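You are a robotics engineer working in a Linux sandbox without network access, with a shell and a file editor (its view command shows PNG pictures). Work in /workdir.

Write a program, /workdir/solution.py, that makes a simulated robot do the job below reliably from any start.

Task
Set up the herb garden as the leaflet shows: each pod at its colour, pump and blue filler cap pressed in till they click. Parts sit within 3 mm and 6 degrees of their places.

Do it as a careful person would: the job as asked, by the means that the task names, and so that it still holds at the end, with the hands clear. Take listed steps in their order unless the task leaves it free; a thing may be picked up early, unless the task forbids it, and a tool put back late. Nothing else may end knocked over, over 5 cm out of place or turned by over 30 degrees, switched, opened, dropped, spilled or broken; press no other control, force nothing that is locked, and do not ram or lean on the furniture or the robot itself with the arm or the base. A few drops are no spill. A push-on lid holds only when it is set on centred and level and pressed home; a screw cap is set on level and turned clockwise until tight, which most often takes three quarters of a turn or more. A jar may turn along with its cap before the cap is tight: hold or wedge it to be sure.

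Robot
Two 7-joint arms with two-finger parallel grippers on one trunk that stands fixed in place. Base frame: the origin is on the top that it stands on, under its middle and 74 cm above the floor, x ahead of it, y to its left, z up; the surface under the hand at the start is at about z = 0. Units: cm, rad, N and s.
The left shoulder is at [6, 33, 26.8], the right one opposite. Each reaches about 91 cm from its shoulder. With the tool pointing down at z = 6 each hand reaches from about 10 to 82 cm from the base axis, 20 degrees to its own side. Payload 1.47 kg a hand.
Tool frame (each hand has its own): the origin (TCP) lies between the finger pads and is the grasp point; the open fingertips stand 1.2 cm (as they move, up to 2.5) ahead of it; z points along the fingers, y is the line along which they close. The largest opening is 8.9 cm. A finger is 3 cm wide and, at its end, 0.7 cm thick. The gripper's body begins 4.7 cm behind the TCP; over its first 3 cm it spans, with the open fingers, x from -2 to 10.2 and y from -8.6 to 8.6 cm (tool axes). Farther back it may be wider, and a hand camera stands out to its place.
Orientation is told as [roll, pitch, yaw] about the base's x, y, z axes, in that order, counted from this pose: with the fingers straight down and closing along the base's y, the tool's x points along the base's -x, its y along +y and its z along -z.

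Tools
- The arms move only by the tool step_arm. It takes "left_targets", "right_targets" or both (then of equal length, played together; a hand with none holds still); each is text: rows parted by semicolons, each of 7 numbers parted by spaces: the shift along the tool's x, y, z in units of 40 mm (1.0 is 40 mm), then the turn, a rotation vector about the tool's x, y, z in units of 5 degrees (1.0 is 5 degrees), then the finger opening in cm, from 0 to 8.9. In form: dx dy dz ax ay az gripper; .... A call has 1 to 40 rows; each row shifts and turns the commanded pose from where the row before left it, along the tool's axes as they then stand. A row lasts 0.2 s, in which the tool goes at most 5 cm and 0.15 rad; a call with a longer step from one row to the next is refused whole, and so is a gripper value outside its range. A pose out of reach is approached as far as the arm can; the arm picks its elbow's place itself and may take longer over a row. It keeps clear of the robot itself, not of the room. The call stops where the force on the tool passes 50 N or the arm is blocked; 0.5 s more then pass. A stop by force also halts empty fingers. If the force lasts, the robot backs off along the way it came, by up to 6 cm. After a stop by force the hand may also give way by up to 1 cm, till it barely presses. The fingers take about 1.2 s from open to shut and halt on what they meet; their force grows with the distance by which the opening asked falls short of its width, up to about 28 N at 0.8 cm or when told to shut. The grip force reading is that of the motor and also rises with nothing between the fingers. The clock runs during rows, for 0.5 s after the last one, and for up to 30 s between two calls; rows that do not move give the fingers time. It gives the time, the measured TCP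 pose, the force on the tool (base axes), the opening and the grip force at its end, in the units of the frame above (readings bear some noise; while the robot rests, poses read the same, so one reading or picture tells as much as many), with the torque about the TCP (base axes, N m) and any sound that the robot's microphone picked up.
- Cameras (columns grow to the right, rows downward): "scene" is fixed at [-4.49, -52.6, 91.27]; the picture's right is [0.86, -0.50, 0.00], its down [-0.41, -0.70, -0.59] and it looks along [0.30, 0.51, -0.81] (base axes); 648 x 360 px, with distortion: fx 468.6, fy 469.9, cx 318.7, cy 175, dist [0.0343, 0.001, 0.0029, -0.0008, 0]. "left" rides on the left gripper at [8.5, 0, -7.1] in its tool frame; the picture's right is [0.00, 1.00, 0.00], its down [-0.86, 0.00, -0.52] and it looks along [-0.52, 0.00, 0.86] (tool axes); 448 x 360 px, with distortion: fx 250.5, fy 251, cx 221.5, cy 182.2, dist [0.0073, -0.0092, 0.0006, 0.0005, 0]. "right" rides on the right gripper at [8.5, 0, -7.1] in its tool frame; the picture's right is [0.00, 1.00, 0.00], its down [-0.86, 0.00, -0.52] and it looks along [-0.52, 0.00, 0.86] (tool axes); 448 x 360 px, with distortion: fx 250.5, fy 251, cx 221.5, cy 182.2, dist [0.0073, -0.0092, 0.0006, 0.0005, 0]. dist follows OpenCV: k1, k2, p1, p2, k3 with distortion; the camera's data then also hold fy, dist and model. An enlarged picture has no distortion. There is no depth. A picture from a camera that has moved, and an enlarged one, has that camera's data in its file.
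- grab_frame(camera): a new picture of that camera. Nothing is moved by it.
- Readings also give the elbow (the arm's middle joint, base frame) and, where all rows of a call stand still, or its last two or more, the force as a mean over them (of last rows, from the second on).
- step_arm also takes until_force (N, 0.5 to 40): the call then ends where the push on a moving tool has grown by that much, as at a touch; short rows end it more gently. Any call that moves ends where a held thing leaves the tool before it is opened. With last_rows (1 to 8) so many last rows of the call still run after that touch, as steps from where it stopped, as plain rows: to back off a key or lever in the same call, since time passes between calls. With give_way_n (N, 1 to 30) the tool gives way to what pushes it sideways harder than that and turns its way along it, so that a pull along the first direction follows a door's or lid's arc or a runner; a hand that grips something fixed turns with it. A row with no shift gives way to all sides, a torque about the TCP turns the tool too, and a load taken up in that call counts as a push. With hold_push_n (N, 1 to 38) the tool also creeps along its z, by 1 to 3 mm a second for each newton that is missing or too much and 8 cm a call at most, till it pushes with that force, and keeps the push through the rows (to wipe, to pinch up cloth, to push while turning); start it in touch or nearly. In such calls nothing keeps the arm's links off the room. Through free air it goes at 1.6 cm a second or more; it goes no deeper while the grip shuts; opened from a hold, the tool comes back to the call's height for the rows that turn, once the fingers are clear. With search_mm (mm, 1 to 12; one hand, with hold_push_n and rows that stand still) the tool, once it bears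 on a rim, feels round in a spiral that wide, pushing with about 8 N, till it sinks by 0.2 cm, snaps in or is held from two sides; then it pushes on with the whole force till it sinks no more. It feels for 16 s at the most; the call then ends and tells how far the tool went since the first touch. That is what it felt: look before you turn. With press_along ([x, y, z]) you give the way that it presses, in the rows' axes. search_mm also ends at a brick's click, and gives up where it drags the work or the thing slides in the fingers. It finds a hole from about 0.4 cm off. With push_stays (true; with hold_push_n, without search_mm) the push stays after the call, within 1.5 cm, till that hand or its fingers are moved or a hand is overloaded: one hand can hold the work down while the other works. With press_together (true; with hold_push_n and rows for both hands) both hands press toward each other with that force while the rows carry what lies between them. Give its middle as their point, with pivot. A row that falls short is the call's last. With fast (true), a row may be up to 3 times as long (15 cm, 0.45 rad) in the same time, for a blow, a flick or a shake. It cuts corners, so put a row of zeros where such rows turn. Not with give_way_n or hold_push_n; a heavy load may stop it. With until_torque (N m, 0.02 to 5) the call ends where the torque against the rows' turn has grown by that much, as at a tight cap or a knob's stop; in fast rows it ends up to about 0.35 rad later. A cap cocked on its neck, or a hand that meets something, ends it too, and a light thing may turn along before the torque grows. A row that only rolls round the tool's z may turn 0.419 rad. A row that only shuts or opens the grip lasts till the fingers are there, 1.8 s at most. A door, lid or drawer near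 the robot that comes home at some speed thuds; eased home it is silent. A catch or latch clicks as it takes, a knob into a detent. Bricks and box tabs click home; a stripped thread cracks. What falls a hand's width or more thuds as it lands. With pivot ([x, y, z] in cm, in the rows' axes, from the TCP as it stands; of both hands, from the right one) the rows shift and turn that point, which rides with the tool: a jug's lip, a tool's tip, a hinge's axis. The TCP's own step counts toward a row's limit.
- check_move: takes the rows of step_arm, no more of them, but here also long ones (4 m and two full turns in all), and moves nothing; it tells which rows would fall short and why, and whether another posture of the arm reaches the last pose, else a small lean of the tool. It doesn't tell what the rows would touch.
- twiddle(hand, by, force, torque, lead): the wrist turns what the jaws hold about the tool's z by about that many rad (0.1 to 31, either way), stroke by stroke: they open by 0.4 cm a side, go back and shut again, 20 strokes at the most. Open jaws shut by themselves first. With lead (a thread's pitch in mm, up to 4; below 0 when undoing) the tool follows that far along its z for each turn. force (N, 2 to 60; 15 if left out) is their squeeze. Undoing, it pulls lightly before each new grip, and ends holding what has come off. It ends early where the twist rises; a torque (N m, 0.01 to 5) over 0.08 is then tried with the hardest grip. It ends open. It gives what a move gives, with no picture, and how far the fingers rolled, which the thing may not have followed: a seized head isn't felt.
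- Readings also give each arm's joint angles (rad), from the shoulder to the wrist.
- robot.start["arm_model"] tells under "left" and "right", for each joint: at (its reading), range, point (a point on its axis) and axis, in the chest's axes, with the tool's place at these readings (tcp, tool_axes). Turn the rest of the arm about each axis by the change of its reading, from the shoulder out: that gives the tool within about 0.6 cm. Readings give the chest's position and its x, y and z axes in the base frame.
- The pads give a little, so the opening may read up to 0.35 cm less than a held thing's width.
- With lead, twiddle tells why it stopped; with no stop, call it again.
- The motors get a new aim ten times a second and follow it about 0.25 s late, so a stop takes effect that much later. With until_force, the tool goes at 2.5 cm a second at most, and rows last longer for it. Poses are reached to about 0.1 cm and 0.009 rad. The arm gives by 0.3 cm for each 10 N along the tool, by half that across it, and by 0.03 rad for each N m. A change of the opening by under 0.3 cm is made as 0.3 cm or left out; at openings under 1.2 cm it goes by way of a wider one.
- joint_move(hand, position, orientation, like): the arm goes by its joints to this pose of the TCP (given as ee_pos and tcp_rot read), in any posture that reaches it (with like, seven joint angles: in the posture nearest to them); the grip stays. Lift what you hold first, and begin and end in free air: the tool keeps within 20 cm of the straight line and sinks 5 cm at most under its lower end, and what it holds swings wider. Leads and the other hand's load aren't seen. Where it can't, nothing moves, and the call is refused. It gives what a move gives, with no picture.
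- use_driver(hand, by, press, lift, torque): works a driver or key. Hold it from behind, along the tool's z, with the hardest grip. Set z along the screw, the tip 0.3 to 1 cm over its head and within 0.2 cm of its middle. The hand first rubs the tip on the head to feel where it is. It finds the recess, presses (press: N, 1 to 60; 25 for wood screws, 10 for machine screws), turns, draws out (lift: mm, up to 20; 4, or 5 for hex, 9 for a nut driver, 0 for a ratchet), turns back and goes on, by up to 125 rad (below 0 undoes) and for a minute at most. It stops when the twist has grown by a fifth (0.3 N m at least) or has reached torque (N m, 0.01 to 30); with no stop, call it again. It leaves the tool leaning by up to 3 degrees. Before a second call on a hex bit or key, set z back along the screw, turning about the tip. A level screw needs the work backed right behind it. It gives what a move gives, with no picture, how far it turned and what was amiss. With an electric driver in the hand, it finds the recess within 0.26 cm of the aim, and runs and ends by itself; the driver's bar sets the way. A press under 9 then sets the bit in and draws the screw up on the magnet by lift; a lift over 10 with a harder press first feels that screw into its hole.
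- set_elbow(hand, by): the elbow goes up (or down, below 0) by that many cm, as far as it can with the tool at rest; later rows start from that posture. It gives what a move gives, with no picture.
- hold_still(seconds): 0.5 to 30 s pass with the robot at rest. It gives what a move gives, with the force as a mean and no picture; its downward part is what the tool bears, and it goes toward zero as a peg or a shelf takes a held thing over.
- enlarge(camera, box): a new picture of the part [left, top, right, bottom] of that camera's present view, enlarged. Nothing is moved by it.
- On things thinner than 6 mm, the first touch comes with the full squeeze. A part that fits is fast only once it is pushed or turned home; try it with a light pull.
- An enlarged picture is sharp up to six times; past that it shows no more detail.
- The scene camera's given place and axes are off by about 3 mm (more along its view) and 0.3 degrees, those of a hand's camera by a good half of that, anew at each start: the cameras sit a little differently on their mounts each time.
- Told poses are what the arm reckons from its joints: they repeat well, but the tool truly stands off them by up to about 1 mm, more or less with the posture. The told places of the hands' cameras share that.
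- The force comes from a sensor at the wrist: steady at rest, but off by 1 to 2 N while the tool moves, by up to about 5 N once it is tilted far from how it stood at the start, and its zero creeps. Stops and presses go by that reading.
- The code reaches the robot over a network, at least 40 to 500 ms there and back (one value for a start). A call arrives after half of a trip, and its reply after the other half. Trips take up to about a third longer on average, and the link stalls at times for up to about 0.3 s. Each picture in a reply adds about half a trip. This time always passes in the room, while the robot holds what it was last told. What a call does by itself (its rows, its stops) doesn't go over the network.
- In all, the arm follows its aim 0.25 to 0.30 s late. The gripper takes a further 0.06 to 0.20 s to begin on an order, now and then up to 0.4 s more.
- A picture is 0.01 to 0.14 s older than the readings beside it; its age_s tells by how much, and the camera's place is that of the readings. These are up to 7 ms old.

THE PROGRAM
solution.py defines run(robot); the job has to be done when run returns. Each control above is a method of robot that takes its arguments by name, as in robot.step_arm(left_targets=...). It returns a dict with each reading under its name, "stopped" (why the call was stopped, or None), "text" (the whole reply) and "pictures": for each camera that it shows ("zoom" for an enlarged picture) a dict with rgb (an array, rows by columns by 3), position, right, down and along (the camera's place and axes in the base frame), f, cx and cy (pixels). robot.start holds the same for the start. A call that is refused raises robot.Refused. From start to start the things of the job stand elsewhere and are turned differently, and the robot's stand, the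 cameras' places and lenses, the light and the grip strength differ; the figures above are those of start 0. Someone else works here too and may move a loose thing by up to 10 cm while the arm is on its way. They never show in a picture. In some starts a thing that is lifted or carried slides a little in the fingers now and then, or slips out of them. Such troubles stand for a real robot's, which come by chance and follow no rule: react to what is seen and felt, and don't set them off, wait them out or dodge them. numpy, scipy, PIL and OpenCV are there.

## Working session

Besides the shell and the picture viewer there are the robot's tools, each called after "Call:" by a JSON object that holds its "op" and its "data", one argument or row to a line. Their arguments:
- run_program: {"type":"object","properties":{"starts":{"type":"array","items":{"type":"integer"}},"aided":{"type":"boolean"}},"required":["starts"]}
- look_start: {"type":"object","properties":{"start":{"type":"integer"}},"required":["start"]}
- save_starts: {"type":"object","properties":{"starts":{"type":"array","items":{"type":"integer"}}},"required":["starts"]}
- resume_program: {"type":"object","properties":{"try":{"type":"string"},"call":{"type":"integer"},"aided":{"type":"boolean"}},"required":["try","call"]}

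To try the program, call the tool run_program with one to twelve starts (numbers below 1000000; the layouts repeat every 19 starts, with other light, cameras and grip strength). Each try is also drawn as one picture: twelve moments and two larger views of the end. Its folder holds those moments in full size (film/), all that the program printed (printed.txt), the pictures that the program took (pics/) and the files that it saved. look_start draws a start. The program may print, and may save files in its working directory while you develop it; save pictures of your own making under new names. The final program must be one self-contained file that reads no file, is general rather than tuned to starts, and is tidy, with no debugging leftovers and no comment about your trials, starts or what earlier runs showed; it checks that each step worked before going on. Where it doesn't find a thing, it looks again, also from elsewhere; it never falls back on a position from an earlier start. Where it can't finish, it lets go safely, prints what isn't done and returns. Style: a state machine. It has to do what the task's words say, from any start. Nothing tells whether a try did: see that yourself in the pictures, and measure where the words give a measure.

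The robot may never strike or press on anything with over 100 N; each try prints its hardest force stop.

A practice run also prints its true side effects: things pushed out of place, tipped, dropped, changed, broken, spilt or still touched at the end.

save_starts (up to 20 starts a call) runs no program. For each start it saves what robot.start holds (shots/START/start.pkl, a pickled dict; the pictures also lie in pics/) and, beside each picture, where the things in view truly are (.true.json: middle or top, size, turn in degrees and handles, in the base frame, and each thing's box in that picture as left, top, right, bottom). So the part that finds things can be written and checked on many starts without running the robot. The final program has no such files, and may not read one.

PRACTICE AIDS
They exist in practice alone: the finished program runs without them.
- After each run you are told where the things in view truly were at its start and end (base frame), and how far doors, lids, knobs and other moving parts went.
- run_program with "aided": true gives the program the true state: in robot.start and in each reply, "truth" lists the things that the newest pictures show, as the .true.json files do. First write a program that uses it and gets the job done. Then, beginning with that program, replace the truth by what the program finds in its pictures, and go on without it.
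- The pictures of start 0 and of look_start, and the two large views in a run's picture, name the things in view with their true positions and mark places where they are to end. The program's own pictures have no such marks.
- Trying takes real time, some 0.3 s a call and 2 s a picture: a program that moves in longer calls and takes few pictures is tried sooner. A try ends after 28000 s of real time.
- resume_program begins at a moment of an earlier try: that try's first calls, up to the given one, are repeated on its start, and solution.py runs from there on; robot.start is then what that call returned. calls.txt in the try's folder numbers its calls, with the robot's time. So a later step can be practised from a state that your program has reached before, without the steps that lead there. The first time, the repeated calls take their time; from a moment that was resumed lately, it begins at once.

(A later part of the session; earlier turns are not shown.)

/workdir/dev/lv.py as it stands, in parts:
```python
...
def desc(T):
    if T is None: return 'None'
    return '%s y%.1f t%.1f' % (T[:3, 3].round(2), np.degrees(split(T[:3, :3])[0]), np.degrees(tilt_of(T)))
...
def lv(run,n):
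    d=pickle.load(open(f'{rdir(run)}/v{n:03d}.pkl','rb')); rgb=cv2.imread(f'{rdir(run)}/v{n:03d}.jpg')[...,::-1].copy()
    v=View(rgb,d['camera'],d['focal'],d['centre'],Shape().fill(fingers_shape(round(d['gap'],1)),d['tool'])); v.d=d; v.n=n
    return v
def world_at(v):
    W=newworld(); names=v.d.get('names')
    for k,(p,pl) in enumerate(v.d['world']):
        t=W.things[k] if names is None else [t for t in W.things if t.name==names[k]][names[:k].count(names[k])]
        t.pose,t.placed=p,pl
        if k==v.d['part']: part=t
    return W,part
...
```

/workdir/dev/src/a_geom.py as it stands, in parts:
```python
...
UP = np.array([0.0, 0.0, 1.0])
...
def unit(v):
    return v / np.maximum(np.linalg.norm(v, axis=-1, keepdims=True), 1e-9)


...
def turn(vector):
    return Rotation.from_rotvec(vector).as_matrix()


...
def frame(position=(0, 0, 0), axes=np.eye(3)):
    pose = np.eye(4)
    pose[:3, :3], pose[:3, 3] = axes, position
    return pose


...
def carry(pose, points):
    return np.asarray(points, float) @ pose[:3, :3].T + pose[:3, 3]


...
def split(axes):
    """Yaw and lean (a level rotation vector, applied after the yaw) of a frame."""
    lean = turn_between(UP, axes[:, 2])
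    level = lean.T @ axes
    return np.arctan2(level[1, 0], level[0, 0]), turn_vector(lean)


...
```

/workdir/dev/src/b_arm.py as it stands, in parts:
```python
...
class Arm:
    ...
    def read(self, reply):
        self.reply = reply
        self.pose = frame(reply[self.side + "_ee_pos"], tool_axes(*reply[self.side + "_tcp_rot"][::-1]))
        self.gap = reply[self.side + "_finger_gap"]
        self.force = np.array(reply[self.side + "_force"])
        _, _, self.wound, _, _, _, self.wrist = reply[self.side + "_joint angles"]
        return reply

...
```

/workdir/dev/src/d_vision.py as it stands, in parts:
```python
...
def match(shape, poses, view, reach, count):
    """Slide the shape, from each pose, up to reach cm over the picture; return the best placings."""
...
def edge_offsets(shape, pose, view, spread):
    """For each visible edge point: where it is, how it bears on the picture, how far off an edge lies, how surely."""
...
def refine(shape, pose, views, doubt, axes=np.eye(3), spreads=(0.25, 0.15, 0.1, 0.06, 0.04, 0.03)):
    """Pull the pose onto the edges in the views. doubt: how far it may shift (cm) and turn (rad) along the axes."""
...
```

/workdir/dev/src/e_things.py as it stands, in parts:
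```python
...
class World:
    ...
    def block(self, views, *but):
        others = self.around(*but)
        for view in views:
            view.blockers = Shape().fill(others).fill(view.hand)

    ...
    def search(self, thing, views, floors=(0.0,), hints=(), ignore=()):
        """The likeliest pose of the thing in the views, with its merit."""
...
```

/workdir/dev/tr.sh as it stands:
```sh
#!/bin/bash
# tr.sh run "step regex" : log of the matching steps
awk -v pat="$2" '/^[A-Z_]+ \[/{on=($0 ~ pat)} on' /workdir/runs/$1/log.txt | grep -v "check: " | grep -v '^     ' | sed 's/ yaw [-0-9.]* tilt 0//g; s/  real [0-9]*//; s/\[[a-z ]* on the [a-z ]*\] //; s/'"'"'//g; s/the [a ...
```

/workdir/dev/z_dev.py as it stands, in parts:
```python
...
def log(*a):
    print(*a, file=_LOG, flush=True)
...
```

Call:
{"op": "run_program", "data": {
  "starts": [48,51,52,53],
  "aided": true
}}

```text
start 48: the program ran to its end; ended at 788 s after 464 calls; force stops 0; side effects: none; picture: runs/023_start48/film.png
truly, at the start (base frame, cm): herb garden tank middle [28.8, 7.7, 3.6], turned -171.0 degrees; garden deck middle [42.4, 36.1, 2.8], turned -95.0 degrees; green basil pod middle [36.6, -12.1, 3.1], turned -95.0 degrees; seeded peat cone middle [25.6, -23.6, 3.1], turned 5.0 degrees; sprouting dome middle [22.7, -8.1, 2.3], turned 174.0 degrees; purple thyme pod middle [36.1, -17.7, 3.1], turned -95.0 degrees; seeded peat cone middle [30.9, -17.7, 3.1], turned -32.0 degrees; sprouting dome middle [21.5, -14.0, 2.3], turned -149.0 degrees; yellow chives pod middle [35.7, -23.2, 3.1], turned -95.0 degrees; seeded peat cone middle [30.7, -22.0, 3.1], turned -175.0 degrees; sprouting dome middle [20.7, -22.1, 2.3], turned -95.0 degrees; red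 chilli pod middle [35.2, -28.8, 3.1], turned -95.0 degrees; seeded peat cone middle [27.8, -28.2, 3.1], turned -95.0 degrees; sprouting dome middle [35.4, -37.2, 2.0], turned 5.0 degrees; lamp post middle [31.3, 29.0, 8.0], turned -95.0 degrees; grow lamp hood middle [27.4, 37.3, 3.0], turned -95.0 degrees
truly, at the end (base frame, cm): herb garden tank middle [28.8, 7.8, 3.6], turned -171.0 degrees; garden deck middle [28.7, 9.0, 8.2], turned -171.0 degrees; green basil pod middle [36.9, 12.0, 7.0], turned -99.0 degrees; seeded peat cone middle [37.0, 11.9, 7.6], turned 18.0 degrees; sprouting dome middle [25.6, 10.1, 10.0], turned -122.0 degrees; purple thyme pod middle [31.3, 11.1, 7.0], turned -89.0 degrees; seeded peat cone middle [25.5, 10.2, 7.6], turned -29.0 degrees; sprouting dome middle [20.0, 9.3, 10.0], turned 159.0 degrees; yellow chives pod middle [25.6, 10.2, 7.0], turned -70.0 degrees; seeded peat cone middle [19.9, 9.2, 7.6], turned -179.0 degrees; sprouting dome middle [36.9, 12.0, 10.0], turned -27.0 degrees; red chilli pod middle [19.9, 9.3, 7.0], turned -117.0 degrees; seeded peat cone middle [31.4, 11.0, 7.6], turned -80.0 degrees; sprouting dome middle [31.3, 11.1, 10.0], turned 109.0 degrees; lamp post middle [29.6, 3.1, 12.0], turned -171.0 degrees; grow lamp hood middle [28.9, 7.6, 18.0], turned -171.0 degrees
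The herb garden is set up.

start 51: the program ran to its end; ended at 791 s after 459 calls; force stops 0; side effects: none; picture: runs/023_start51/film.png
truly, at the start (base frame, cm): herb garden tank middle [29.4, -0.2, 3.6], turned -72.0 degrees; garden deck middle [42.3, 27.4, 2.8], turned -93.0 degrees; green basil pod middle [38.2, -21.0, 3.1], turned -93.0 degrees; seeded peat cone middle [26.8, -20.5, 3.1], turned -23.0 degrees; sprouting dome middle [21.5, -19.3, 2.3], turned -92.0 degrees; purple thyme pod middle [37.9, -26.5, 3.1], turned -93.0 degrees; seeded peat cone middle [30.4, -26.2, 3.1], turned -93.0 degrees; sprouting dome middle [22.9, -25.9, 2.3], turned -93.0 degrees; yellow chives pod middle [37.7, -32.1, 3.1], turned -93.0 degrees; seeded peat cone middle [30.2, -31.8, 3.1], turned -93.0 degrees; sprouting dome middle [22.7, -31.5, 2.3], turned -93.0 degrees; red chilli pod middle [37.4, -37.7, 3.1], turned -93.0 degrees; seeded peat cone middle [24.7, -37.0, 3.1], turned -155.0 degrees; sprouting dome middle [36.7, -46.4, 1.9], turned 123.0 degrees; lamp post middle [31.5, 19.9, 8.0], turned -93.0 degrees; grow lamp hood middle [27.2, 28.1, 3.0], turned -93.0 degrees
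truly, at the end (base frame, cm): herb garden tank middle [29.4, -0.2, 3.6], turned -72.0 degrees; garden deck middle [28.3, -0.6, 8.2], turned -72.0 degrees; green basil pod middle [24.1, 7.2, 7.0], turned -78.0 degrees; seeded peat cone middle [26.0, 1.7, 7.6], turned -2.0 degrees; sprouting dome middle [27.8, -3.8, 10.0], turned -114.0 degrees; purple thyme pod middle [25.9, 1.7, 7.0], turned -62.0 degrees; seeded peat cone middle [29.5, -9.2, 7.6], turned -80.0 degrees; sprouting dome middle [29.5, -9.2, 10.0], turned -56.0 degrees; yellow chives pod middle [27.7, -3.8, 7.0], turned 60.0 degrees; seeded peat cone middle [27.8, -3.9, 7.6], turned -121.0 degrees; sprouting dome middle [26.0, 1.6, 10.0], turned 179.0 degrees; red chilli pod middle [29.5, -9.3, 7.0], turned -90.0 degrees; seeded peat cone middle [24.0, 7.3, 7.6], turned -174.0 degrees; sprouting dome middle [24.0, 7.2, 10.0], turned 165.0 degrees; lamp post middle [34.0, 1.2, 12.0], turned -72.0 degrees; grow lamp hood middle [29.6, -0.2, 18.0], turned -72.0 degrees
deck on the tank: it is not where it was
The herb garden is set up.

start 52: the program ran to its end; ended at 1002 s after 516 calls; force stops 1, the hardest at 50 N; side effects: none; picture: runs/023_start52/film.png
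truly, at the start (base frame, cm): herb garden tank middle [30.6, -0.4, 3.6], turned 142.0 degrees; garden deck middle [45.0, 26.7, 2.8], turned -96.0 degrees; green basil pod middle [39.8, -21.0, 3.1], turned -93.0 degrees; seeded peat cone middle [32.4, -20.5, 3.1], turned -93.0 degrees; sprouting dome middle [21.9, -45.3, 2.0], turned 104.0 degrees; purple thyme pod middle [39.5, -26.6, 3.1], turned -93.0 degrees; seeded peat cone middle [32.0, -26.1, 3.1], turned -93.0 degrees; sprouting dome middle [23.6, -21.0, 2.3], turned 101.0 degrees; yellow chives pod middle [39.2, -32.2, 3.1], turned -93.0 degrees; seeded peat cone middle [31.7, -31.7, 3.1], turned -93.0 degrees; sprouting dome middle [24.2, -31.3, 2.3], turned -93.0 degrees; red chilli pod middle [38.9, -37.7, 3.1], turned -93.0 degrees; seeded peat cone middle [31.4, -37.3, 3.1], turned -93.0 degrees; sprouting dome middle [32.3, -44.1, 2.3], turned 81.0 degrees; lamp post middle [33.8, 19.7, 8.0], turned -96.0 degrees; grow lamp hood middle [30.0, 28.1, 3.0], turned -96.0 degrees
truly, at the end (base frame, cm): herb garden tank middle [30.4, -0.2, 3.6], turned 141.0 degrees; garden deck middle [31.2, 0.6, 8.2], turned 141.0 degrees; green basil pod middle [39.0, -3.5, 7.0], turned -101.0 degrees; seeded peat cone middle [30.0, 3.8, 7.6], turned -137.0 degrees; sprouting dome middle [38.9, -3.5, 10.0], turned 126.0 degrees; purple thyme pod middle [34.5, 0.2, 7.0], turned -178.0 degrees; seeded peat cone middle [25.4, 7.4, 7.6], turned -105.0 degrees; sprouting dome middle [25.4, 7.3, 10.0], turned 94.0 degrees; yellow chives pod middle [30.0, 3.8, 7.0], turned -87.0 degrees; seeded peat cone middle [34.5, 0.1, 7.6], turned -91.0 degrees; sprouting dome middle [34.5, 0.2, 10.0], turned -65.0 degrees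; red chilli pod middle [25.4, 7.3, 7.0], turned -57.0 degrees; seeded peat cone middle [39.1, -3.6, 7.6], turned -91.0 degrees; sprouting dome middle [30.0, 3.7, 10.0], turned 95.0 degrees; lamp post middle [27.4, -4.0, 12.0], turned -39.0 degrees; grow lamp hood middle [30.3, -0.4, 18.0], turned 141.0 degrees
pump on the tank: it is not where it was
The herb garden is set up.

start 53: the program ran to its end; ended at 744 s after 445 calls; force stops 0; side effects: none; picture: runs/023_start53/film.png
truly, at the start (base frame, cm): herb garden tank middle [27.8, 6.2, 3.6], turned 168.0 degrees; garden deck middle [39.4, 32.2, 2.8], turned -84.0 degrees; green basil pod middle [37.8, -17.5, 3.1], turned -89.0 degrees; seeded peat cone middle [27.6, -18.3, 3.1], turned -175.0 degrees; sprouting dome middle [18.2, -14.5, 1.9], turned -21.0 degrees; purple thyme pod middle [37.9, -23.1, 3.1], turned -89.0 degrees; seeded peat cone middle [30.4, -23.1, 3.1], turned -89.0 degrees; sprouting dome middle [22.2, -35.2, 2.3], turned 122.0 degrees; yellow chives pod middle [38.0, -28.7, 3.1], turned -89.0 degrees; seeded peat cone middle [33.1, -27.5, 3.1], turned -48.0 degrees; sprouting dome middle [23.0, -28.8, 2.3], turned -89.0 degrees; red chilli pod middle [38.0, -34.3, 3.1], turned -89.0 degrees; seeded peat cone middle [30.5, -34.3, 3.1], turned -89.0 degrees; sprouting dome middle [39.6, -42.2, 2.1], turned 11.0 degrees; lamp post middle [29.8, 23.1, 8.0], turned -84.0 degrees; grow lamp hood middle [24.3, 30.6, 3.0], turned -84.0 degrees
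truly, at the end (base frame, cm): herb garden tank middle [27.7, 6.4, 3.6], turned 168.0 degrees; garden deck middle [28.0, 7.6, 8.2], turned 168.0 degrees; green basil pod middle [36.9, 7.4, 7.0], turned -85.0 degrees; seeded peat cone middle [31.1, 8.7, 7.6], turned 172.0 degrees; sprouting dome middle [36.8, 7.5, 10.0], turned -19.0 degrees; purple thyme pod middle [31.2, 8.7, 7.0], turned -143.0 degrees; seeded peat cone middle [25.6, 9.8, 7.6], turned -90.0 degrees; sprouting dome middle [25.5, 9.7, 10.1], turned 104.0 degrees; yellow chives pod middle [25.5, 9.8, 7.0], turned -85.0 degrees; seeded peat cone middle [19.9, 10.9, 7.6], turned -43.0 degrees; sprouting dome middle [20.0, 10.9, 10.0], turned -94.0 degrees; red chilli pod middle [19.9, 10.9, 7.0], turned -60.0 degrees; seeded peat cone middle [36.9, 7.5, 7.6], turned -72.0 degrees; sprouting dome middle [31.2, 8.6, 10.0], turned 133.0 degrees; lamp post middle [26.8, 1.7, 12.0], turned -12.0 degrees; grow lamp hood middle [27.7, 6.2, 18.0], turned 168.0 degrees
The herb garden is set up.
```

```bash
cd /workdir/dev; grep -n "STOP" ../runs/023_start52/log.txt | grep -v touch | cut -c1-250; ./tr.sh 023_start52 "pump on" | sed -n 25,100p
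```

```text
126:   #107 t235 {'hold_push_n': 30} [30.23 -1.11  7.42] F[0.  0.3 0. ] gap 1.68 STOP | the force on the tool passed its limit at 50 N (the readings {'heard': 'snap'}
 search v4 dome 0.35
 cpu 34
INSPECT left call 28
 search v5 pump 0.79
 search v6 pump 0.74
 part [30.6 44.7 1.32] y-3.1 t73.6 
APPROACH left call 34
 confirm v7 pump False merit 0.24 [-0.03 0.06 -0.06] [ 0.3 0.6 -0.3] 
 !! TROUBLE Trouble it is not where it was
RECOVER left call 37
SURVEY left call 38
 #40 joint_move [ 0.03 -0.61 0.02 2.29 0.01 1.46 1.49] None
 search v8 pump 0.48
INSPECT left call 46
 search v9 pump 0.87
 #51 joint_move [-0.35 -0.62 -0.13 2.3 -0.07 1.46 -1.42] None
 search v10 pump 0.74
 part [30.62 44.7 1.37] y-3.4 t73.7 
APPROACH left call 54
 confirm v11 pump True merit 0.25 [-0.03 0.05 -0.06] [ 0.4 0.3 -0.4] 
 part [30.59 44.75 1.31] y-4.1 t74.1 
 grip to_seat False pitch 30 lean 44 twist 1.84 open 5.6 [-0.7 0. 1.85] w 4.0 cost 0.8
PICK left call 57
 gap 4.03 F before [-0.8 1.1 -0.2] after [-0.5 1.2 -1.2]
SET_ASIDE left call 63
 in hand v12 True merit 0.27 [ 0.03 -0.01 0.07] [-0.1 -0.2 -0.1]
 #67 t164 {until_force: 5.0} [40.97 9.16 3.96] F[-0.3 -1. 0.4] gap 3.99 STOP | touch {}
 let go: errors [13.33 -0.61 0. ] F [-0.3 -1. 0.4]
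INSPECT left call 69
 search v13 pump 1.15
 part [40.1 8.1 0.26] y-37.3 t0.0 
APPROACH left call 72
 confirm v14 pump True merit 0.46 [ 0.01 -0.02 -0.43] [0. 0. 0.] 
 part [40.11 8.08 -0.17] y-37.2 t0.0 
 grip to_seat True pitch 0 lean 0 twist -1.59 open 5.6 [0. 0. 1.85] w 4.0 cost 0.0
PICK left call 75
 gap 3.99 F before [-0.2 0.2 0.3] after [-0.3 0.1 -0.7]
AIM left call 81
 follow v15 tank True merit 0.51 [ 0.08 -0.18 0. ] [ 0. 0. -0.]
 in hand v16 True merit 0.32 [ 0.07 -0. -0.21] [-0.1 -0. 0.1]
 tank [31.24 0.44 -0. ] y142.4 t0.1 TRUE d[-0.09 -0.11 0. ] | part 
ALIGN left call 87
 in hand v17 True merit 0.48 [-0. -0.01 0. ] [-0. -0. -0.]
 adjust v17 tank rate 0.85 [-0.02 -0.01 0. ] [ 0. -0. 0.] TRUE d[-0.11 -0.12 0. ]
 tank [31.22 0.42 -0. ] y142.4 t0.1 TRUE d[-0.11 -0.12 0. ] | part 
INSERT left call 91
 #95 t212 {until_force: 5.0} [30.28 -0.82 5.01] F[-0.6 1.3 0.6] gap 3.99 STOP | touch {}
 #96 t214 {hold_push_n: 16} [30.3 -0.85 4.99] F[-2.7 7.7 15.4] gap 3.99 | 
 #97 t217 {hold_push_n: 28} [30.3 -0.86 4.97] F[-6.4 12.6 28.5] gap 3.99 | 
 #98 t219 {hold_push_n: 2} [30.27 -0.84 5.01] F[0.5 3.2 0.8] gap 3.99 | 
 let go: errors [0.02 0.14 0.01] F [0.5 3.2 0.8]
 #99 t221 {} [30.24 -0.93 5. ] F[-0.4 0.3 0.2] gap 5.6 | 
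 #100 t223 {} [30.18 -0.89 12.03] F[-0.5 0. 0.2] gap 5.6 | 
CHECK left call 100
 adjust v18 tank rate 0.89 [-0.07 -0.07 0. ] [-0. -0. 0.] TRUE d[-0.1 -0.12 0. ]
 seated v18 merit 0.64 
 seats? [0.14 0.07 0.01]
PRESS left call 101
 #106 t233 {until_force: 5.0} [30.11 -1.01 7.55] F[-0.3 0.5 1. ] gap 1.33 STOP | touch {}
 #107 t235 {hold_push_n: 30} [30.23 -1.11 7.42] F[0. 0.3 0. ] gap 1.68 STOP | the force on the tool passed its limit at 50 N (the readings {heard: snap}
 #108 t238 {hold_push_n: 2} [30.22 -1.12 7.41] F[-0.4 0.5 0.7] gap 1.19 | 
 #109 t240 {} [30.05 -1.04 14.21] F[-0.4 0.1 0.1] gap 1.23 | 
 nominal z 7.28
CHECK left call 109
 adjust v19 tank rate 0.88 [-0.04 0.02 0. ] [-0. -0. 0.] TRUE d[-0.14 -0.1 0. ]
 seated v19 merit 0.4 
```

```bash
cd /workdir/dev; cat /tmp/t3.py; OMP_NUM_THREADS=1 python /tmp/t3.py "[('023_start52',(6,7,12)),('022_start44',(74,75,76))]"; cat src/d_vision.py
```

```text
exec(open('/workdir/dev/lv.py').read())
ims=[]
for run,ns in eval(sys.argv[1]):
  for n in ns:
    v=lv(run,n); W,p=world_at(v); W.block([v],p)
    ims.append(overlay(v,[(p.shape,p.pose)] if len(sys.argv)<3 else [],400/v.size[0],run[-2:]+' '+str(n)+' '+p.name))
mont(ims,4)


# ---------------------------------------------------------------- seeing

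# Ranges of warmth (log red/blue), greenness (log green over the other two) and brightness.
COLOURS = {
    "green": ((-0.3, 0.42), (0.12, 2), (15, 255)),
    "purple": ((-0.6, 0.28), (-2, -0.11), (12, 255)),
    "yellow": ((0.36, 3), (0.11, 2), (25, 255)),
    "red": ((0.33, 3), (-2, -0.13), (15, 255)),
    "blue": ((-3, -0.25), (-0.2, 0.6), (8, 255)),
    "white": ((-0.2, 0.27), (-0.08, 0.08), (105, 300)),
    "glass": ((-0.2, 0.24), (-0.01, 0.13), (45, 300)),
    "grey": ((-0.22, 0.2), (-0.08, 0.08), (-50, 190)),
    "peat": ((0.15, 0.8), (-0.12, 0.03), (-50, 92)),
    "table": ((0.17, 0.8), (-0.03, 0.08), (15, 230)),
    "board": ((0.2, 0.58), (0.0, 0.12), (70, 300)),
}
COLOUR_SOFTNESS = (0.04, 0.015, 7.0)
ANGLE_BINS = 12


def sample(image, pixels):
    pixels = pixels.astype(np.float32).reshape(-1, pixels.shape[-2], 2)
    return cv2.remap(image, pixels, None, cv2.INTER_LINEAR)


def white_balance(rgb):
    """Gains that take the cast out of a picture of the table, whose least warm things are white or grey."""
    pixels = rgb[::4, ::4].reshape(-1, 3).astype(float)
    logs = np.log(pixels[(pixels.mean(1) > 70) & (pixels.max(1) < 250)] + 8)
    warmth = logs[:, 0] - logs[:, 2]
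    coolest = logs[warmth <= np.percentile(warmth, 15)]
    cast = np.median(coolest - coolest.mean(1, keepdims=True), 0) - [0.02, 0.0, -0.02]
    return np.exp(-cast)


class View:
    """A picture without distortion, the place it was taken from, and what stood in its way."""

    def __init__(self, rgb, camera, focal, centre, blockers):
        self.rgb, self.camera, self.focal, self.centre = rgb, camera, focal, np.array(centre)
        self.hand = self.blockers = blockers
        self.eye = camera[:3, 3]
        self.size = np.array(rgb.shape[1::-1])
        self.likeness = {}
        lab = cv2.GaussianBlur(cv2.cvtColor(rgb.astype(np.float32) / 255, cv2.COLOR_RGB2Lab), (0, 0), 0.9)
        gain = 50 / (cv2.GaussianBlur(lab[..., :1], (0, 0), 4)[..., None] + 15) * [1, 1.6, 1.6]
        dx, dy = (cv2.Sobel(lab, cv2.CV_32F, *order) / 8 * gain for order in ((1, 0), (0, 1)))
        self.structure = np.stack([(dx * dx).sum(2), (dx * dy).sum(2), (dy * dy).sum(2)], 2).astype(np.float32)
        self.grain = 0.5 + 1.5 * np.sqrt(np.percentile(self.structure[..., 0] + self.structure[..., 2], 35))

    def reduced(self, factor):
        level = round(4 * np.log2(max(factor, 1)))
        return self.at_level(level) if level else self

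    @functools.lru_cache(maxsize=6)
    def at_level(self, level):
        size = np.round(self.size / 2 ** (level / 4)).astype(int)
        scale = size / self.size
        return View(cv2.resize(self.rgb, tuple(size), interpolation=cv2.INTER_AREA), self.camera,
                    self.focal * scale.mean(), (self.centre + 0.5) * scale - 0.5, self.hand)

    def layers(self, colours, corner, size):
        """A part of the picture as maps of its edges, one for each direction, and of the colours."""
        structure, *likeness = (cv2.warpAffine(layer, np.c_[np.eye(2), -corner], tuple(size), flags=cv2.INTER_NEAREST)
                                for layer in (self.structure, *map(self.colour, colours)))
        normals = circle(1, 0, 2 * ANGLE_BINS)[:ANGLE_BINS].tolist()
        return np.array([self.clearness(self.edge_strength(structure, x, y) / 2) for x, y, _ in normals] + likeness, np.float32)

    def project(self, points):
        local = (points - self.eye) @ self.camera[:3, :3]
        depth = np.maximum(local[..., 2:], 1e-3)
        return self.centre + self.focal * local[..., :2] / depth, depth[..., 0]

    def point_at(self, pixels, z):
        rays = (pixels - self.centre) / self.focal @ self.camera[:3, :2].T + self.camera[:3, 2]
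        return self.eye + rays * (z - self.eye[2]) / np.minimum(rays[..., 2:], -1e-3)

    def shows(self, points):
        pixels, _ = self.project(points)
        shown = ((pixels > 2) & (pixels < self.size - 3)).all(1)
        nearer = points[shown] + 0.4 * unit(self.eye - points[shown])
        shown[shown] = ~self.blockers.hides(nearer, self.eye, 0.06)
        return shown

    def colour(self, name):
        """How well each pixel matches a colour, from 0 to 1."""
        if name not in self.likeness:
            smooth = cv2.GaussianBlur(self.rgb.astype(np.float32), (0, 0), 0.8)
            red, green, blue = np.moveaxis(np.log(smooth + 8), 2, 0)
            like = 1.0
            for value, (low, high), soft in zip((red - blue, green - (red + blue) / 2, smooth.mean(2)),
                                                COLOURS[name], COLOUR_SOFTNESS):
                like = like * (0.5 + 0.5 * np.tanh(np.minimum(value - low, high - value) / soft / 2))
            self.likeness[name] = like.astype(np.float32)
        return self.likeness[name]

    def edge_strength(self, structure, nx, ny):
        """How strongly the picture changes along a normal and not across it."""
        xx, xy, yy = np.moveaxis(structure, -1, 0)
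        along = np.maximum(xx * nx * nx + 2 * xy * nx * ny + yy * ny * ny, 0)
        return np.maximum(np.sqrt(along) - np.sqrt(np.maximum(xx + yy - along, 0)), 0)

    def clearness(self, strength):
        return strength ** 2 / (strength ** 2 + self.grain ** 2)


def edges_seen(shape, pose, view):
    """Points on the shape's lines and outlines that it turns to the camera, with their normals in the picture."""
    points, tangents = [shape.points], [shape.tangents]
    for hull in shape.hulls:
        pixels, _ = view.project(carry(pose, hull))
        loop = hull[cv2.convexHull(pixels.astype(np.float32), returnPoints=False)[:, 0]]
        sides = np.roll(loop, -1, 0) - loop
        lengths = np.linalg.norm(sides, axis=1)
        ends = np.cumsum(lengths)
        marks = np.arange(shape.step / 2, ends[-1], shape.step)
        k = np.searchsorted(ends, marks)
        points.append(loop[k] + sides[k] * (1 - (ends[k] - marks) / lengths[k])[:, None])
        tangents.append(unit(sides[k]))
    points, tangents = np.vstack(points), np.vstack(tangents)
    facing = ~shape.hides(points, carry(inverse(pose), view.eye), -0.07)
    points, tangents = carry(pose, points[facing]), tangents[facing] @ pose[:3, :3].T
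    pixels, depth = view.project(points)
    along = (view.project(points + 0.01 * tangents)[0] - pixels) * depth[:, None] / view.focal / 0.01
    keep = np.linalg.norm(along, axis=1) > 0.25
    return points[keep], unit(along[keep][:, ::-1] * [1, -1])


def patches_seen(shape, pose, view):
    eye = carry(inverse(pose), view.eye)
    return {colour: carry(pose, points[~shape.hides(points, eye, -0.07)]) for colour, points in shape.patches.items()}


def match(shape, poses, view, reach, count):
    """Slide the shape, from each pose, up to reach cm over the picture; return the best placings."""
    pixel_size = np.linalg.norm(poses[0][:3, 3] - view.eye) / view.focal
    small = view.reduced(max(0.45 * shape.step, 0.14) / pixel_size)
    margin = int(reach / pixel_size * small.focal / view.focal) + 1
    outline = small.project(np.vstack([carry(pose, corners(shape.skin)) for pose in poses]))[0]
    low = np.maximum(outline.min(0) - 2, -margin).astype(int) - margin
    size = np.maximum(np.minimum(outline.max(0) + 3, small.size + margin).astype(int) + margin - low, 2 * margin + 1)
    windows = np.lib.stride_tricks.sliding_window_view(small.layers(shape.patches, low, size), (2 * margin + 1,) * 2, axis=(1, 2))

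    def mean_over(points, layer):
        corner = np.round(small.project(points)[0]).astype(int) - margin - low
        inside = ((corner >= 0) & (corner < size - 2 * margin)).all(1)
        layer = np.broadcast_to(layer, len(points))
        return windows[layer[inside], corner[inside, 1], corner[inside, 0]].sum(0) / max(len(points), 1)

    found = []
    for pose in poses:
        points, normals = edges_seen(shape, pose, small)
        bins = np.round(np.arctan2(normals[:, 1], normals[:, 0]) / np.pi * ANGLE_BINS).astype(int) % ANGLE_BINS
        score = mean_over(points, bins)
        for k, points in enumerate(patches_seen(shape, pose, small).values()):
            score = score + 0.5 * mean_over(points, ANGLE_BINS + k) / len(shape.patches)
        row, column = np.unravel_index(score.argmax(), score.shape)
        middle = carry(pose, shape.skin.mean(0))
        moved = small.point_at(small.project(middle)[0] + [column - margin, row - margin], middle[2])
        found.append((score[row, column], shifted(pose, moved - middle)))
    return [pose for _, pose in sorted(found, key=lambda pair: -pair[0])[:count]]


def edge_offsets(shape, pose, view, spread):
    """For each visible edge point: where it is, how it bears on the picture, how far off an edge lies, how surely."""
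    points, normals = edges_seen(shape, pose, view)
    shown = view.shows(points)
    points, normals = points[shown], normals[shown]
    if not len(points):
        return points, points, np.zeros(0), np.zeros(0)
    pixels, depth = view.project(points)
    pixel_size = depth[:, None] / view.focal
    spread = np.maximum(spread, 0.8 * pixel_size)
    reach = int(np.median(2.5 * spread / pixel_size)) + 2
    steps = np.arange(-reach, reach + 1)
    structure = sample(view.structure, pixels[:, None] + steps[:, None] * normals[:, None])
    strength = view.edge_strength(structure, normals[:, :1], normals[:, 1:])
    before, here, after = strength[:, :-2], strength[:, 1:-1], strength[:, 2:]
    peaks = (here > before) & (here >= after)
    offsets = (steps[1:-1] + peaks * (after - before) / np.maximum(4 * here - 2 * before - 2 * after, 1e-6)) * pixel_size
    weights = peaks * view.clearness(here) * np.exp(-0.5 * (offsets / spread) ** 2)
    pulls = weights * np.sqrt(here) + 1e-9
    slant = ((pixels - view.centre) * normals).sum(1) / view.focal
    bearing = np.c_[normals, -slant] @ view.camera[:3, :3].T
    return points, bearing, (pulls * offsets).sum(1) / pulls.sum(1), weights.max(1)


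def refine(shape, pose, views, doubt, axes=np.eye(3), spreads=(0.25, 0.15, 0.1, 0.06, 0.04, 0.03)):
    """Pull the pose onto the edges in the views. doubt: how far it may shift (cm) and turn (rad) along the axes."""
    local_middle = shape.skin.mean(0)
    basis = np.kron(np.eye(2), axes)
    stiffness = basis @ np.diag(1 / np.square(doubt)) @ basis.T
    start = pose
    for spread in np.repeat(spreads, 2):
        middle = carry(pose, local_middle)
        gone = np.r_[middle - carry(start, local_middle), turn_vector(pose[:3, :3] @ start[:3, :3].T)]
        normal, pull = stiffness.copy(), -stiffness @ gone
        for view in views:
            points, bearing, offsets, weights = edge_offsets(shape, pose, view, spread)
            jacobian = np.c_[bearing, np.cross(points - middle, bearing)]
            weights = weights * min(1, 40 / max(len(points), 1)) / (0.03 + 0.3 * spread) ** 2
            normal += jacobian.T @ (jacobian * weights[:, None])
            pull += jacobian.T @ (offsets * weights)
        step = np.linalg.solve(normal, pull)
        pose = frame(middle + step[:3], turn(step[3:])) @ frame(-middle) @ pose
    return pose


def rate(shape, pose, views):
    """The share of the visible edges that the views bear out, and how well the colours agree."""
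    edges = np.concatenate([edge_offsets(shape, pose, view, 0.06)[3] for view in views])
    colours = {}
    for view in views:
        for colour, points in patches_seen(shape, pose, view).items():
            points = points[view.shows(points)]
            if len(points):
                colours.setdefault(colour, []).extend(sample(view.colour(colour), view.project(points)[0])[0])
    return edges.sum() / max(len(edges), 20), np.mean([np.mean(v) for v in colours.values()] or [0])


def ribs_agree(shape, pose, views):
    """How well the streaks in the views run along the shape's ribs: 1 if all do, 0.5 if they run any way."""
    along, everyway = 0.5, 1.0
    for view in views:
        points, normals = edges_seen(shape.ribs, pose, view)
        local, eye = carry(inverse(pose), points), carry(inverse(pose), view.eye)
        shown = view.shows(points) & ~shape.hides(local + unit(eye - local), eye, 0.5)
        if shown.any():
            (xx, xy, yy), (nx, ny) = sample(view.structure, view.project(points[shown])[0])[0].T, normals[shown].T
            scale = xx + yy + (view.grain / 2) ** 2
            along += ((xx * nx * nx + 2 * xy * nx * ny + yy * ny * ny) / scale).sum()
            everyway += ((xx + yy) / scale).sum()
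    return along / everyway


def colour_around(shape, pose, view, colour):
    """How well the colour matches at places just outside the shape's outline."""
    pixels, depth = view.project(carry(pose, shape.skin))
    middle = pixels.mean(0)
    ways = circle(1, 0, 20)[:, :2]
    around = pixels[((pixels - middle) @ ways.T).argmax(0)] + ways * 0.5 * view.focal / depth.mean()
    around = around[view.shows(view.point_at(around, pose[2, 3]))]
    return sample(view.colour(colour), around)[0] if len(around) else np.zeros(0)


def share_shown(shape, pose, view):
    return view.shows(edges_seen(shape, pose, view)[0]).mean()


def camera_of(picture):
    axes = np.array([picture["right"], picture["down"], picture["along"]], float).T
    return frame(picture["position"], Rotation.from_matrix(axes).as_matrix())


class Eye:
    """A hand's camera. Its first wide view tells it how it sits on the hand and what is white."""

    def __init__(self, arm):
        picture = arm.robot.start["pictures"][arm.side]
        self.arm, self.gains = arm, None
        self.mount = self.told_mount = inverse(arm.pose) @ camera_of(picture)
        self.focal, self.centre = picture["f"], np.array([picture["cx"], picture["cy"]])
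        self.size = np.array(picture["rgb"].shape[1::-1])

    def enlarge(self, low, high):
        box = [int(v) for v in (*low, *high)]
        picture = self.arm.robot.enlarge(camera=self.arm.side, box=box)["pictures"]["zoom"]
        self.arm.pose = camera_of(picture) @ inverse(self.told_mount)
        return picture["rgb"].astype(np.float32), picture["f"], np.array([picture["cx"], picture["cy"]]) - 0.5

    def view(self, rgb, focal, centre):
        fingers = Shape().fill(fingers_shape(round(self.arm.gap, 1)), self.arm.pose)
        return View(np.clip(rgb * self.gains, 0, 255).astype(np.uint8), self.arm.pose @ self.mount, focal, centre, fingers)

    def close_view(self, points, margin):
        """An enlarged view of the points, with a margin in cm around them."""
        local = carry(inverse(self.arm.pose @ self.mount), points)
        depth = np.maximum(local[:, 2:], 4)
        low = np.maximum((self.centre + self.focal * (local[:, :2] - margin) / depth).min(0), 0)
        high = np.minimum((self.centre + self.focal * (local[:, :2] + margin) / depth).max(0), self.size)
        half = self.size / 2 * np.clip(((high - low) / self.size).max(), 0.2, 1)
        middle = np.clip((low + high) / 2, half, self.size - half)
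        return self.view(*self.enlarge(middle - half, middle + half))

    def wide_view(self):
        """The whole field at twice the sharpness, put together from its four quarters."""
        focal, centre, tile = 2 * self.focal, 2 * self.centre, self.size // 2 + 4
        whole = np.zeros((*2 * self.size[::-1], 3), np.float32)
        for corner in itertools.product(*zip((0, 0), self.size - tile)):
            rgb, tile_focal, tile_centre = self.enlarge(corner, corner + tile)
            scale, part = focal / tile_focal, np.zeros_like(whole)
            cv2.warpAffine(rgb + 1, np.c_[scale * np.eye(2), centre - scale * tile_centre], tuple(2 * self.size), part,
                           cv2.INTER_CUBIC, cv2.BORDER_TRANSPARENT)
            shared = (part[..., 0] > 0) & (whole[..., 0] > 0)
            if shared.any():
                part *= whole[shared].sum(0) / part[shared].sum(0)
            whole = np.where(part > 0, part, whole)
        if self.gains is None:
            self.gains = white_balance(whole)
            self.take_bearings(self.view(whole, focal, centre))
        return self.view(whole, focal, centre)

    def take_bearings(self, view):
        view.blockers = Shape()
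        seen = refine(finger_outline(self.arm.gap, self.mount[:3, 3]), self.arm.pose, [view],
                      (0.12, 0.12, 0.3, 0.003, 0.003, 0.003), view.camera[:3, :3], (0.25, 0.15, 0.08, 0.04, 0.02))
        self.mount = inverse(seen) @ view.camera
```

View /tmp/a.png

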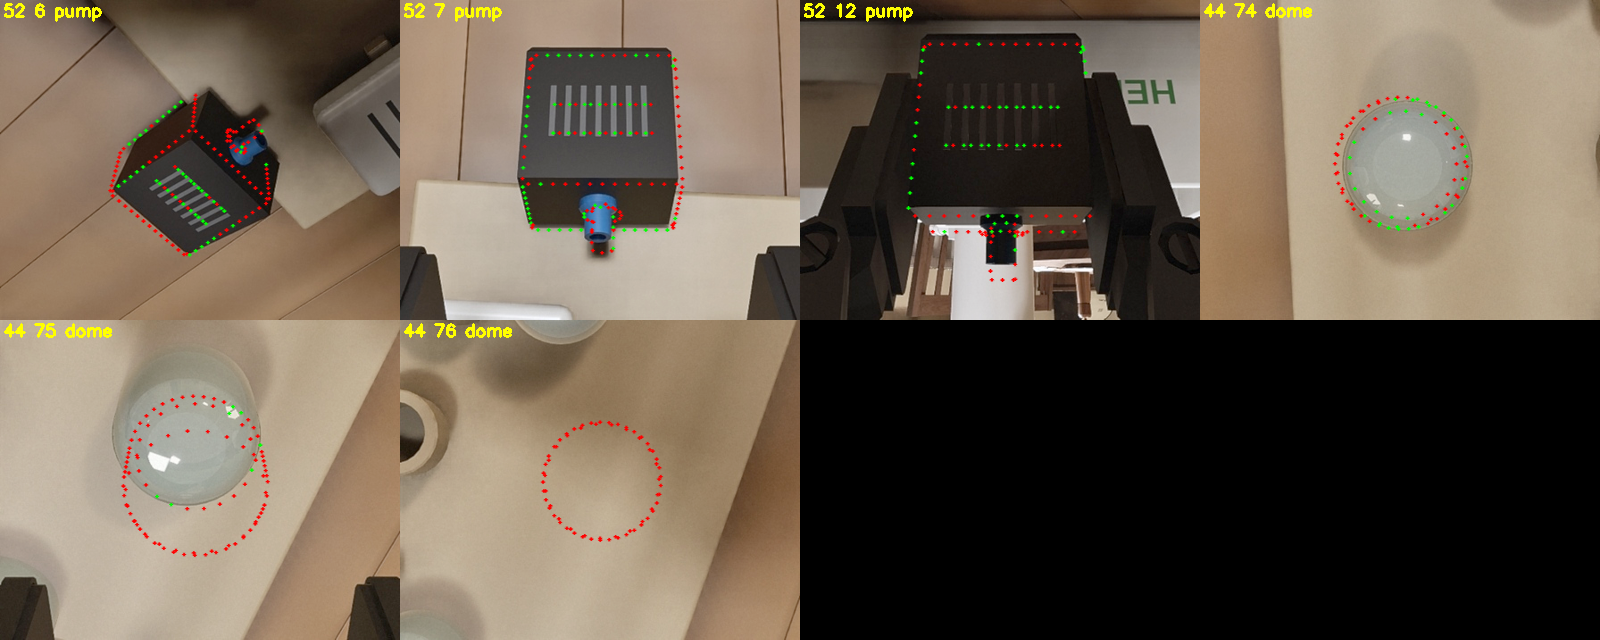

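```bash
cd /workdir/dev; cat > /tmp/cal.py <<'E'
import re,glob,sys,numpy as np
np.set_printoptions(precision=2,suppress=True)
for d in sorted(sum((glob.glob('/workdir/runs/'+p) for p in sys.argv[1:]),[])):
    L=open(d+'/log.txt').read().split('\n'); side=None; E={'left':[], 'right':[]}; H={'left':[], 'right':[]}; M=[l.strip()[6:] for l in L if l.startswith('  mount')]
    for l in L:
        m=re.match(r'[A-Z_]+ \[.*\] (\w+) call',l)
        if m: side=m[1]
        m=re.search(r'confirm .*True merit ([\d.]+).*TRUE d\[(.*?)\]',l)
        if m: E[side].append([*map(float,m[2].split()),float(m[1])])
        m=re.search(r'in hand .* merit ([\d.]+) \[(.*?)\]',l)
        if m: H[side].append([float(m[2].split()[2]),float(m[1])])
    for s,mm in zip(('right','left'),M): print(d[-11:],s[0],' '.join(mm.split()),'| conf',np.median(E[s],0) if E[s] else '',len(E[s]),'| hand',np.median(H[s],0) if H[s] else '')
E
python /tmp/cal.py "018*" "021*" "022*" "023*"
```

```text
/018_start2 r [ 0.01 -0.17 0.04] [0.08 0. 0.06] | conf [-0.02  0.05 -0.14  0.75] 13 | hand [0.   0.58]
/018_start2 l [-0.12 0.1 0.22] [-0.1 -0. 0. ] | conf [ 0.04 -0.08 -0.03  0.69] 3 | hand [0.04 0.45]
018_start23 r [-0.01 0.06 0.13] [-0.01 0.02 -0.01] | conf [ 0.08  0.   -0.1   0.63] 15 | hand [-0.01  0.59]
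018_start23 l [-0.12 0.06 0.29] [-0.12 0.01 0.05] | conf [ 0.1  -0.13  0.01  0.43] 3 | hand [0.02 0.32]
018_start26 r [-0.05 0.03 -0.09] [ 0. -0.03 -0.02] | conf [ 0.04  0.04 -0.08  0.69] 14 | hand [0.02 0.61]
018_start26 l [ 0.28 -0.01 -0.18] [ 0.06 0.08 -0.04] | conf [ 0.01 -0.1  -0.14  0.44] 4 | hand [0.01 0.36]
018_start30 r [-0.05 -0.05 0.04] [ 0.08 -0. 0. ] | conf  0 | hand 
018_start30 l [-0.15 0.08 0.24] [-0.06 -0.01 0. ] | conf [-0.04  0.28  0.01  0.39] 1 | hand [0.19 0.34]
021_start43 r [-0.04 -0.03 -0.28] [ 0.04 -0.07 -0. ] | conf [ 0.02  0.01 -0.13  0.75] 13 | hand [0.01 0.57]
021_start43 l [ 0.14 -0.03 -0.09] [0.01 0.04 0.02] | conf [-0.01 -0.07 -0.04  0.63] 3 | hand [0.01 0.5 ]
021_start44 r [ 0. -0.14 -0.17] [ 0.07 -0.02 0.05] | conf [0.07 0.06 0.05 0.69] 8 | hand [0.01 0.65]
021_start44 l [0.15 0.07 0.21] [ 0.01 0.11 -0.05] | conf [ 0.12 -0.05 -0.1   0.37] 1 | hand [-0.08  0.78]
021_start49 r [ 0.08 -0.14 0.22] [0.05 0.07 0.08] | conf  0 | hand 
021_start49 l [ 0.04 -0.04 0.16] [ 0.05 0.05 -0.02] | conf [ 0.18 -0.1  -0.06  0.6 ] 3 | hand [-0.04  0.57]
021_start50 r [ 0.11 -0.04 -0.17] [-0.01 0.01 0.07] | conf [-0.01 -0.02 -0.12  0.69] 12 | hand [0.02 0.54]
021_start50 l [-0.01 0.09 0.02] [-0.03 0. -0.04] | conf [-0.04  0.05 -0.13  0.54] 3 | hand [0.01 0.34]
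022_start43 r [-0.04 -0.03 -0.28] [ 0.04 -0.07 0. ] | conf [ 0.    0.   -0.16  0.74] 13 | hand [-0.01  0.56]
022_start43 l [ 0.14 -0.03 -0.09] [0. 0.04 0.02] | conf [ 0.   -0.08 -0.06  0.61] 3 | hand [0.02 0.44]
022_start44 r [ 0. -0.14 -0.17] [ 0.07 -0.02 0.05] | conf [ 0.06  0.07 -0.11  0.62] 14 | hand [-0.03  0.62]
022_start44 l [0.15 0.07 0.21] [ 0.01 0.1 -0.05] | conf [ 0.   -0.04 -0.07  0.56] 3 | hand [-0.03  0.5 ]
022_start46 r [ 0.14 0.02 -0.24] [0.02 0.01 0. ] | conf [ 0.06  0.05 -0.14  0.65] 13 | hand [0.01 0.52]
022_start46 l [ 0.03 0.1 -0.09] [ 0.02 -0. -0.1 ] | conf [ 0.08 -0.07 -0.11  0.54] 3 | hand [-0.01  0.52]
022_start49 r [ 0.08 -0.14 0.22] [0.05 0.07 0.08] | conf [ 0.1  -0.02 -0.11  0.69] 14 | hand [-0.04  0.61]
022_start49 l [ 0.04 -0.03 0.16] [ 0.05 0.05 -0.02] | conf [ 0.12 -0.13 -0.04  0.53] 3 | hand [0.01 0.49]
023_start48 r [-0.02 -0.07 0.1 ] [0.02 0.02 0.04] | conf [-0.01  0.03 -0.18  0.61] 13 | hand [-0.01  0.59]
023_start48 l [ 0.15 0.02 -0.08] [-0.04 0.04 0. ] | conf [ 0.05 -0.07 -0.19  0.52] 3 | hand [-0.04  0.51]
023_start51 r [-0.33 -0.02 0.31] [ 0.07 -0.05 -0.03] | conf [ 0.07 -0.03 -0.13  0.76] 12 | hand [-0.03  0.58]
023_start51 l [ 0.04 0.01 -0. ] [-0.04 0.02 0.03] | conf [ 0.   -0.21 -0.08  0.5 ] 3 | hand [0.  0.3]
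023_start52 r [ 0.12 0.01 -0.05] [-0.04 0.04 0.06] | conf [ 0.02  0.06 -0.09  0.76] 13 | hand [0.01 0.66]
023_start52 l [ 0.12 0.14 -0.15] [-0.04 0.01 -0.07] | conf [ 0.03 -0.08 -0.19  0.58] 3 | hand [-0.05  0.48]
023_start53 r [ 0.01 0.03 -0.08] [-0.04 -0.01 0.04] | conf [-0.03  0.01 -0.11  0.7 ] 12 | hand [0.01 0.61]
023_start53 l [0.09 0.04 0.04] [-0.07 0.05 0.02] | conf [-0.03  0.03 -0.07  0.61] 3 | hand [0.   0.47]
```

```bash
cd /workdir/dev; cat /tmp/m1.py | head -40; cat > /tmp/c2.py <<'E'
exec(open('/workdir/dev/lv.py').read())
v=lv('023_start52',12); W,part=world_at(v); W.block([v],part)
held=part.pose; closing=v.d['tool'][:3,1]
print(desc(held),desc(v.d['tool']))
pivot, level = carry(held, part.hold[0]), unit(np.cross(UP, closing))
axes = np.array([level, closing, np.cross(level, closing)]).T
print('sight',unit(pivot-v.eye)@axes)
stiff, loose, fits = (0.003,) * 3, (0.03, 0.04 if part.turns else 0.1, 0.03), []
for slide, swing, play in [(0, 0, stiff), *itertools.product((0, 0.4, 0.8, -0.4), (0,), [loose])]:
    guess = frame(pivot + slide * axes[:, 2], turn(closing * swing / part.radius)) @ frame(-pivot) @ held
    pose = refine(part.shape, guess, [v], (0.07, 0.04, 0.2, *play), axes)
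    _, bearing, _, hits = edge_offsets(part.shape, pose, v, 0.05)
    telling = np.maximum(1 - (bearing @ closing) ** 2, 0.1)
    print(slide,(hits @ telling) / (telling.sum() + 2),(carry(pose,part.hold[0])-pivot)@axes)
E
OMP_NUM_THREADS=1 python /tmp/c2.py
```

```text
exec(open('/workdir/dev/lv.py').read())
import re
_b=best; last=[0]
def best(p):
    r=_b(p); last[0]=r[0]; return r
stat={}
for r in sorted(sum((glob.glob('/workdir/runs/'+g) for g in sys.argv[1].split()),[])):
    run=r.split('/')[-1]
    for n,old in re.findall(r'in hand v(\d+) (.*)',open(r+'/log.txt').read()):
        v=lv(run,int(n)); W,p=world_at(v)
        h=Hand.__new__(Hand); h.world=W; h.pose=v.d['tool']; h.load=p; h.grip=Grip(inverse(p.pose)@h.pose,1,0); a=inverse(h.grip.pose)@frame(p.hold[0])
        h.measure_grip(v); b=inverse(h.grip.pose)@frame(p.hold[0]); d=b[:3,3]-a[:3,3]; w=np.degrees(turn_vector(b[:3,:3]@a[:3,:3].T))
        k=p.name.split()[-1]
        if k=="cap" and run=="017_start2": continue
        if np.linalg.norm(d)>.22 or np.linalg.norm(w)>3.5 or last[0]<.3: print(run[1:3],run[9:],n,k,'%.2f'%last[0],d,w.round(1),'| old',re.sub(r' +',' ',old[11:]))
        else: stat.setdefault(k,[]).append([last[0],*d,*w])
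for k,a in stat.items(): print(k,len(a),np.mean(a,0),np.std(a,0))
[39.97  8.01  5.02] y-37.7 t0.1 [40.87  9.22  8.71] y-128.5 t150.0
sight [-0.97 -0.01  0.23]
0 0.7121067041321162 [-0.02 -0.05  0.18]
0 0.6903062994082473 [-0.01 -0.03  0.17]
0.4 0.6046292219859684 [ 0.   -0.03  0.3 ]
0.8 0.7251980222617228 [-0.05 -0.01  0.43]
-0.4 0.2610340596670754 [ 0.01 -0.02 -0.21]
```

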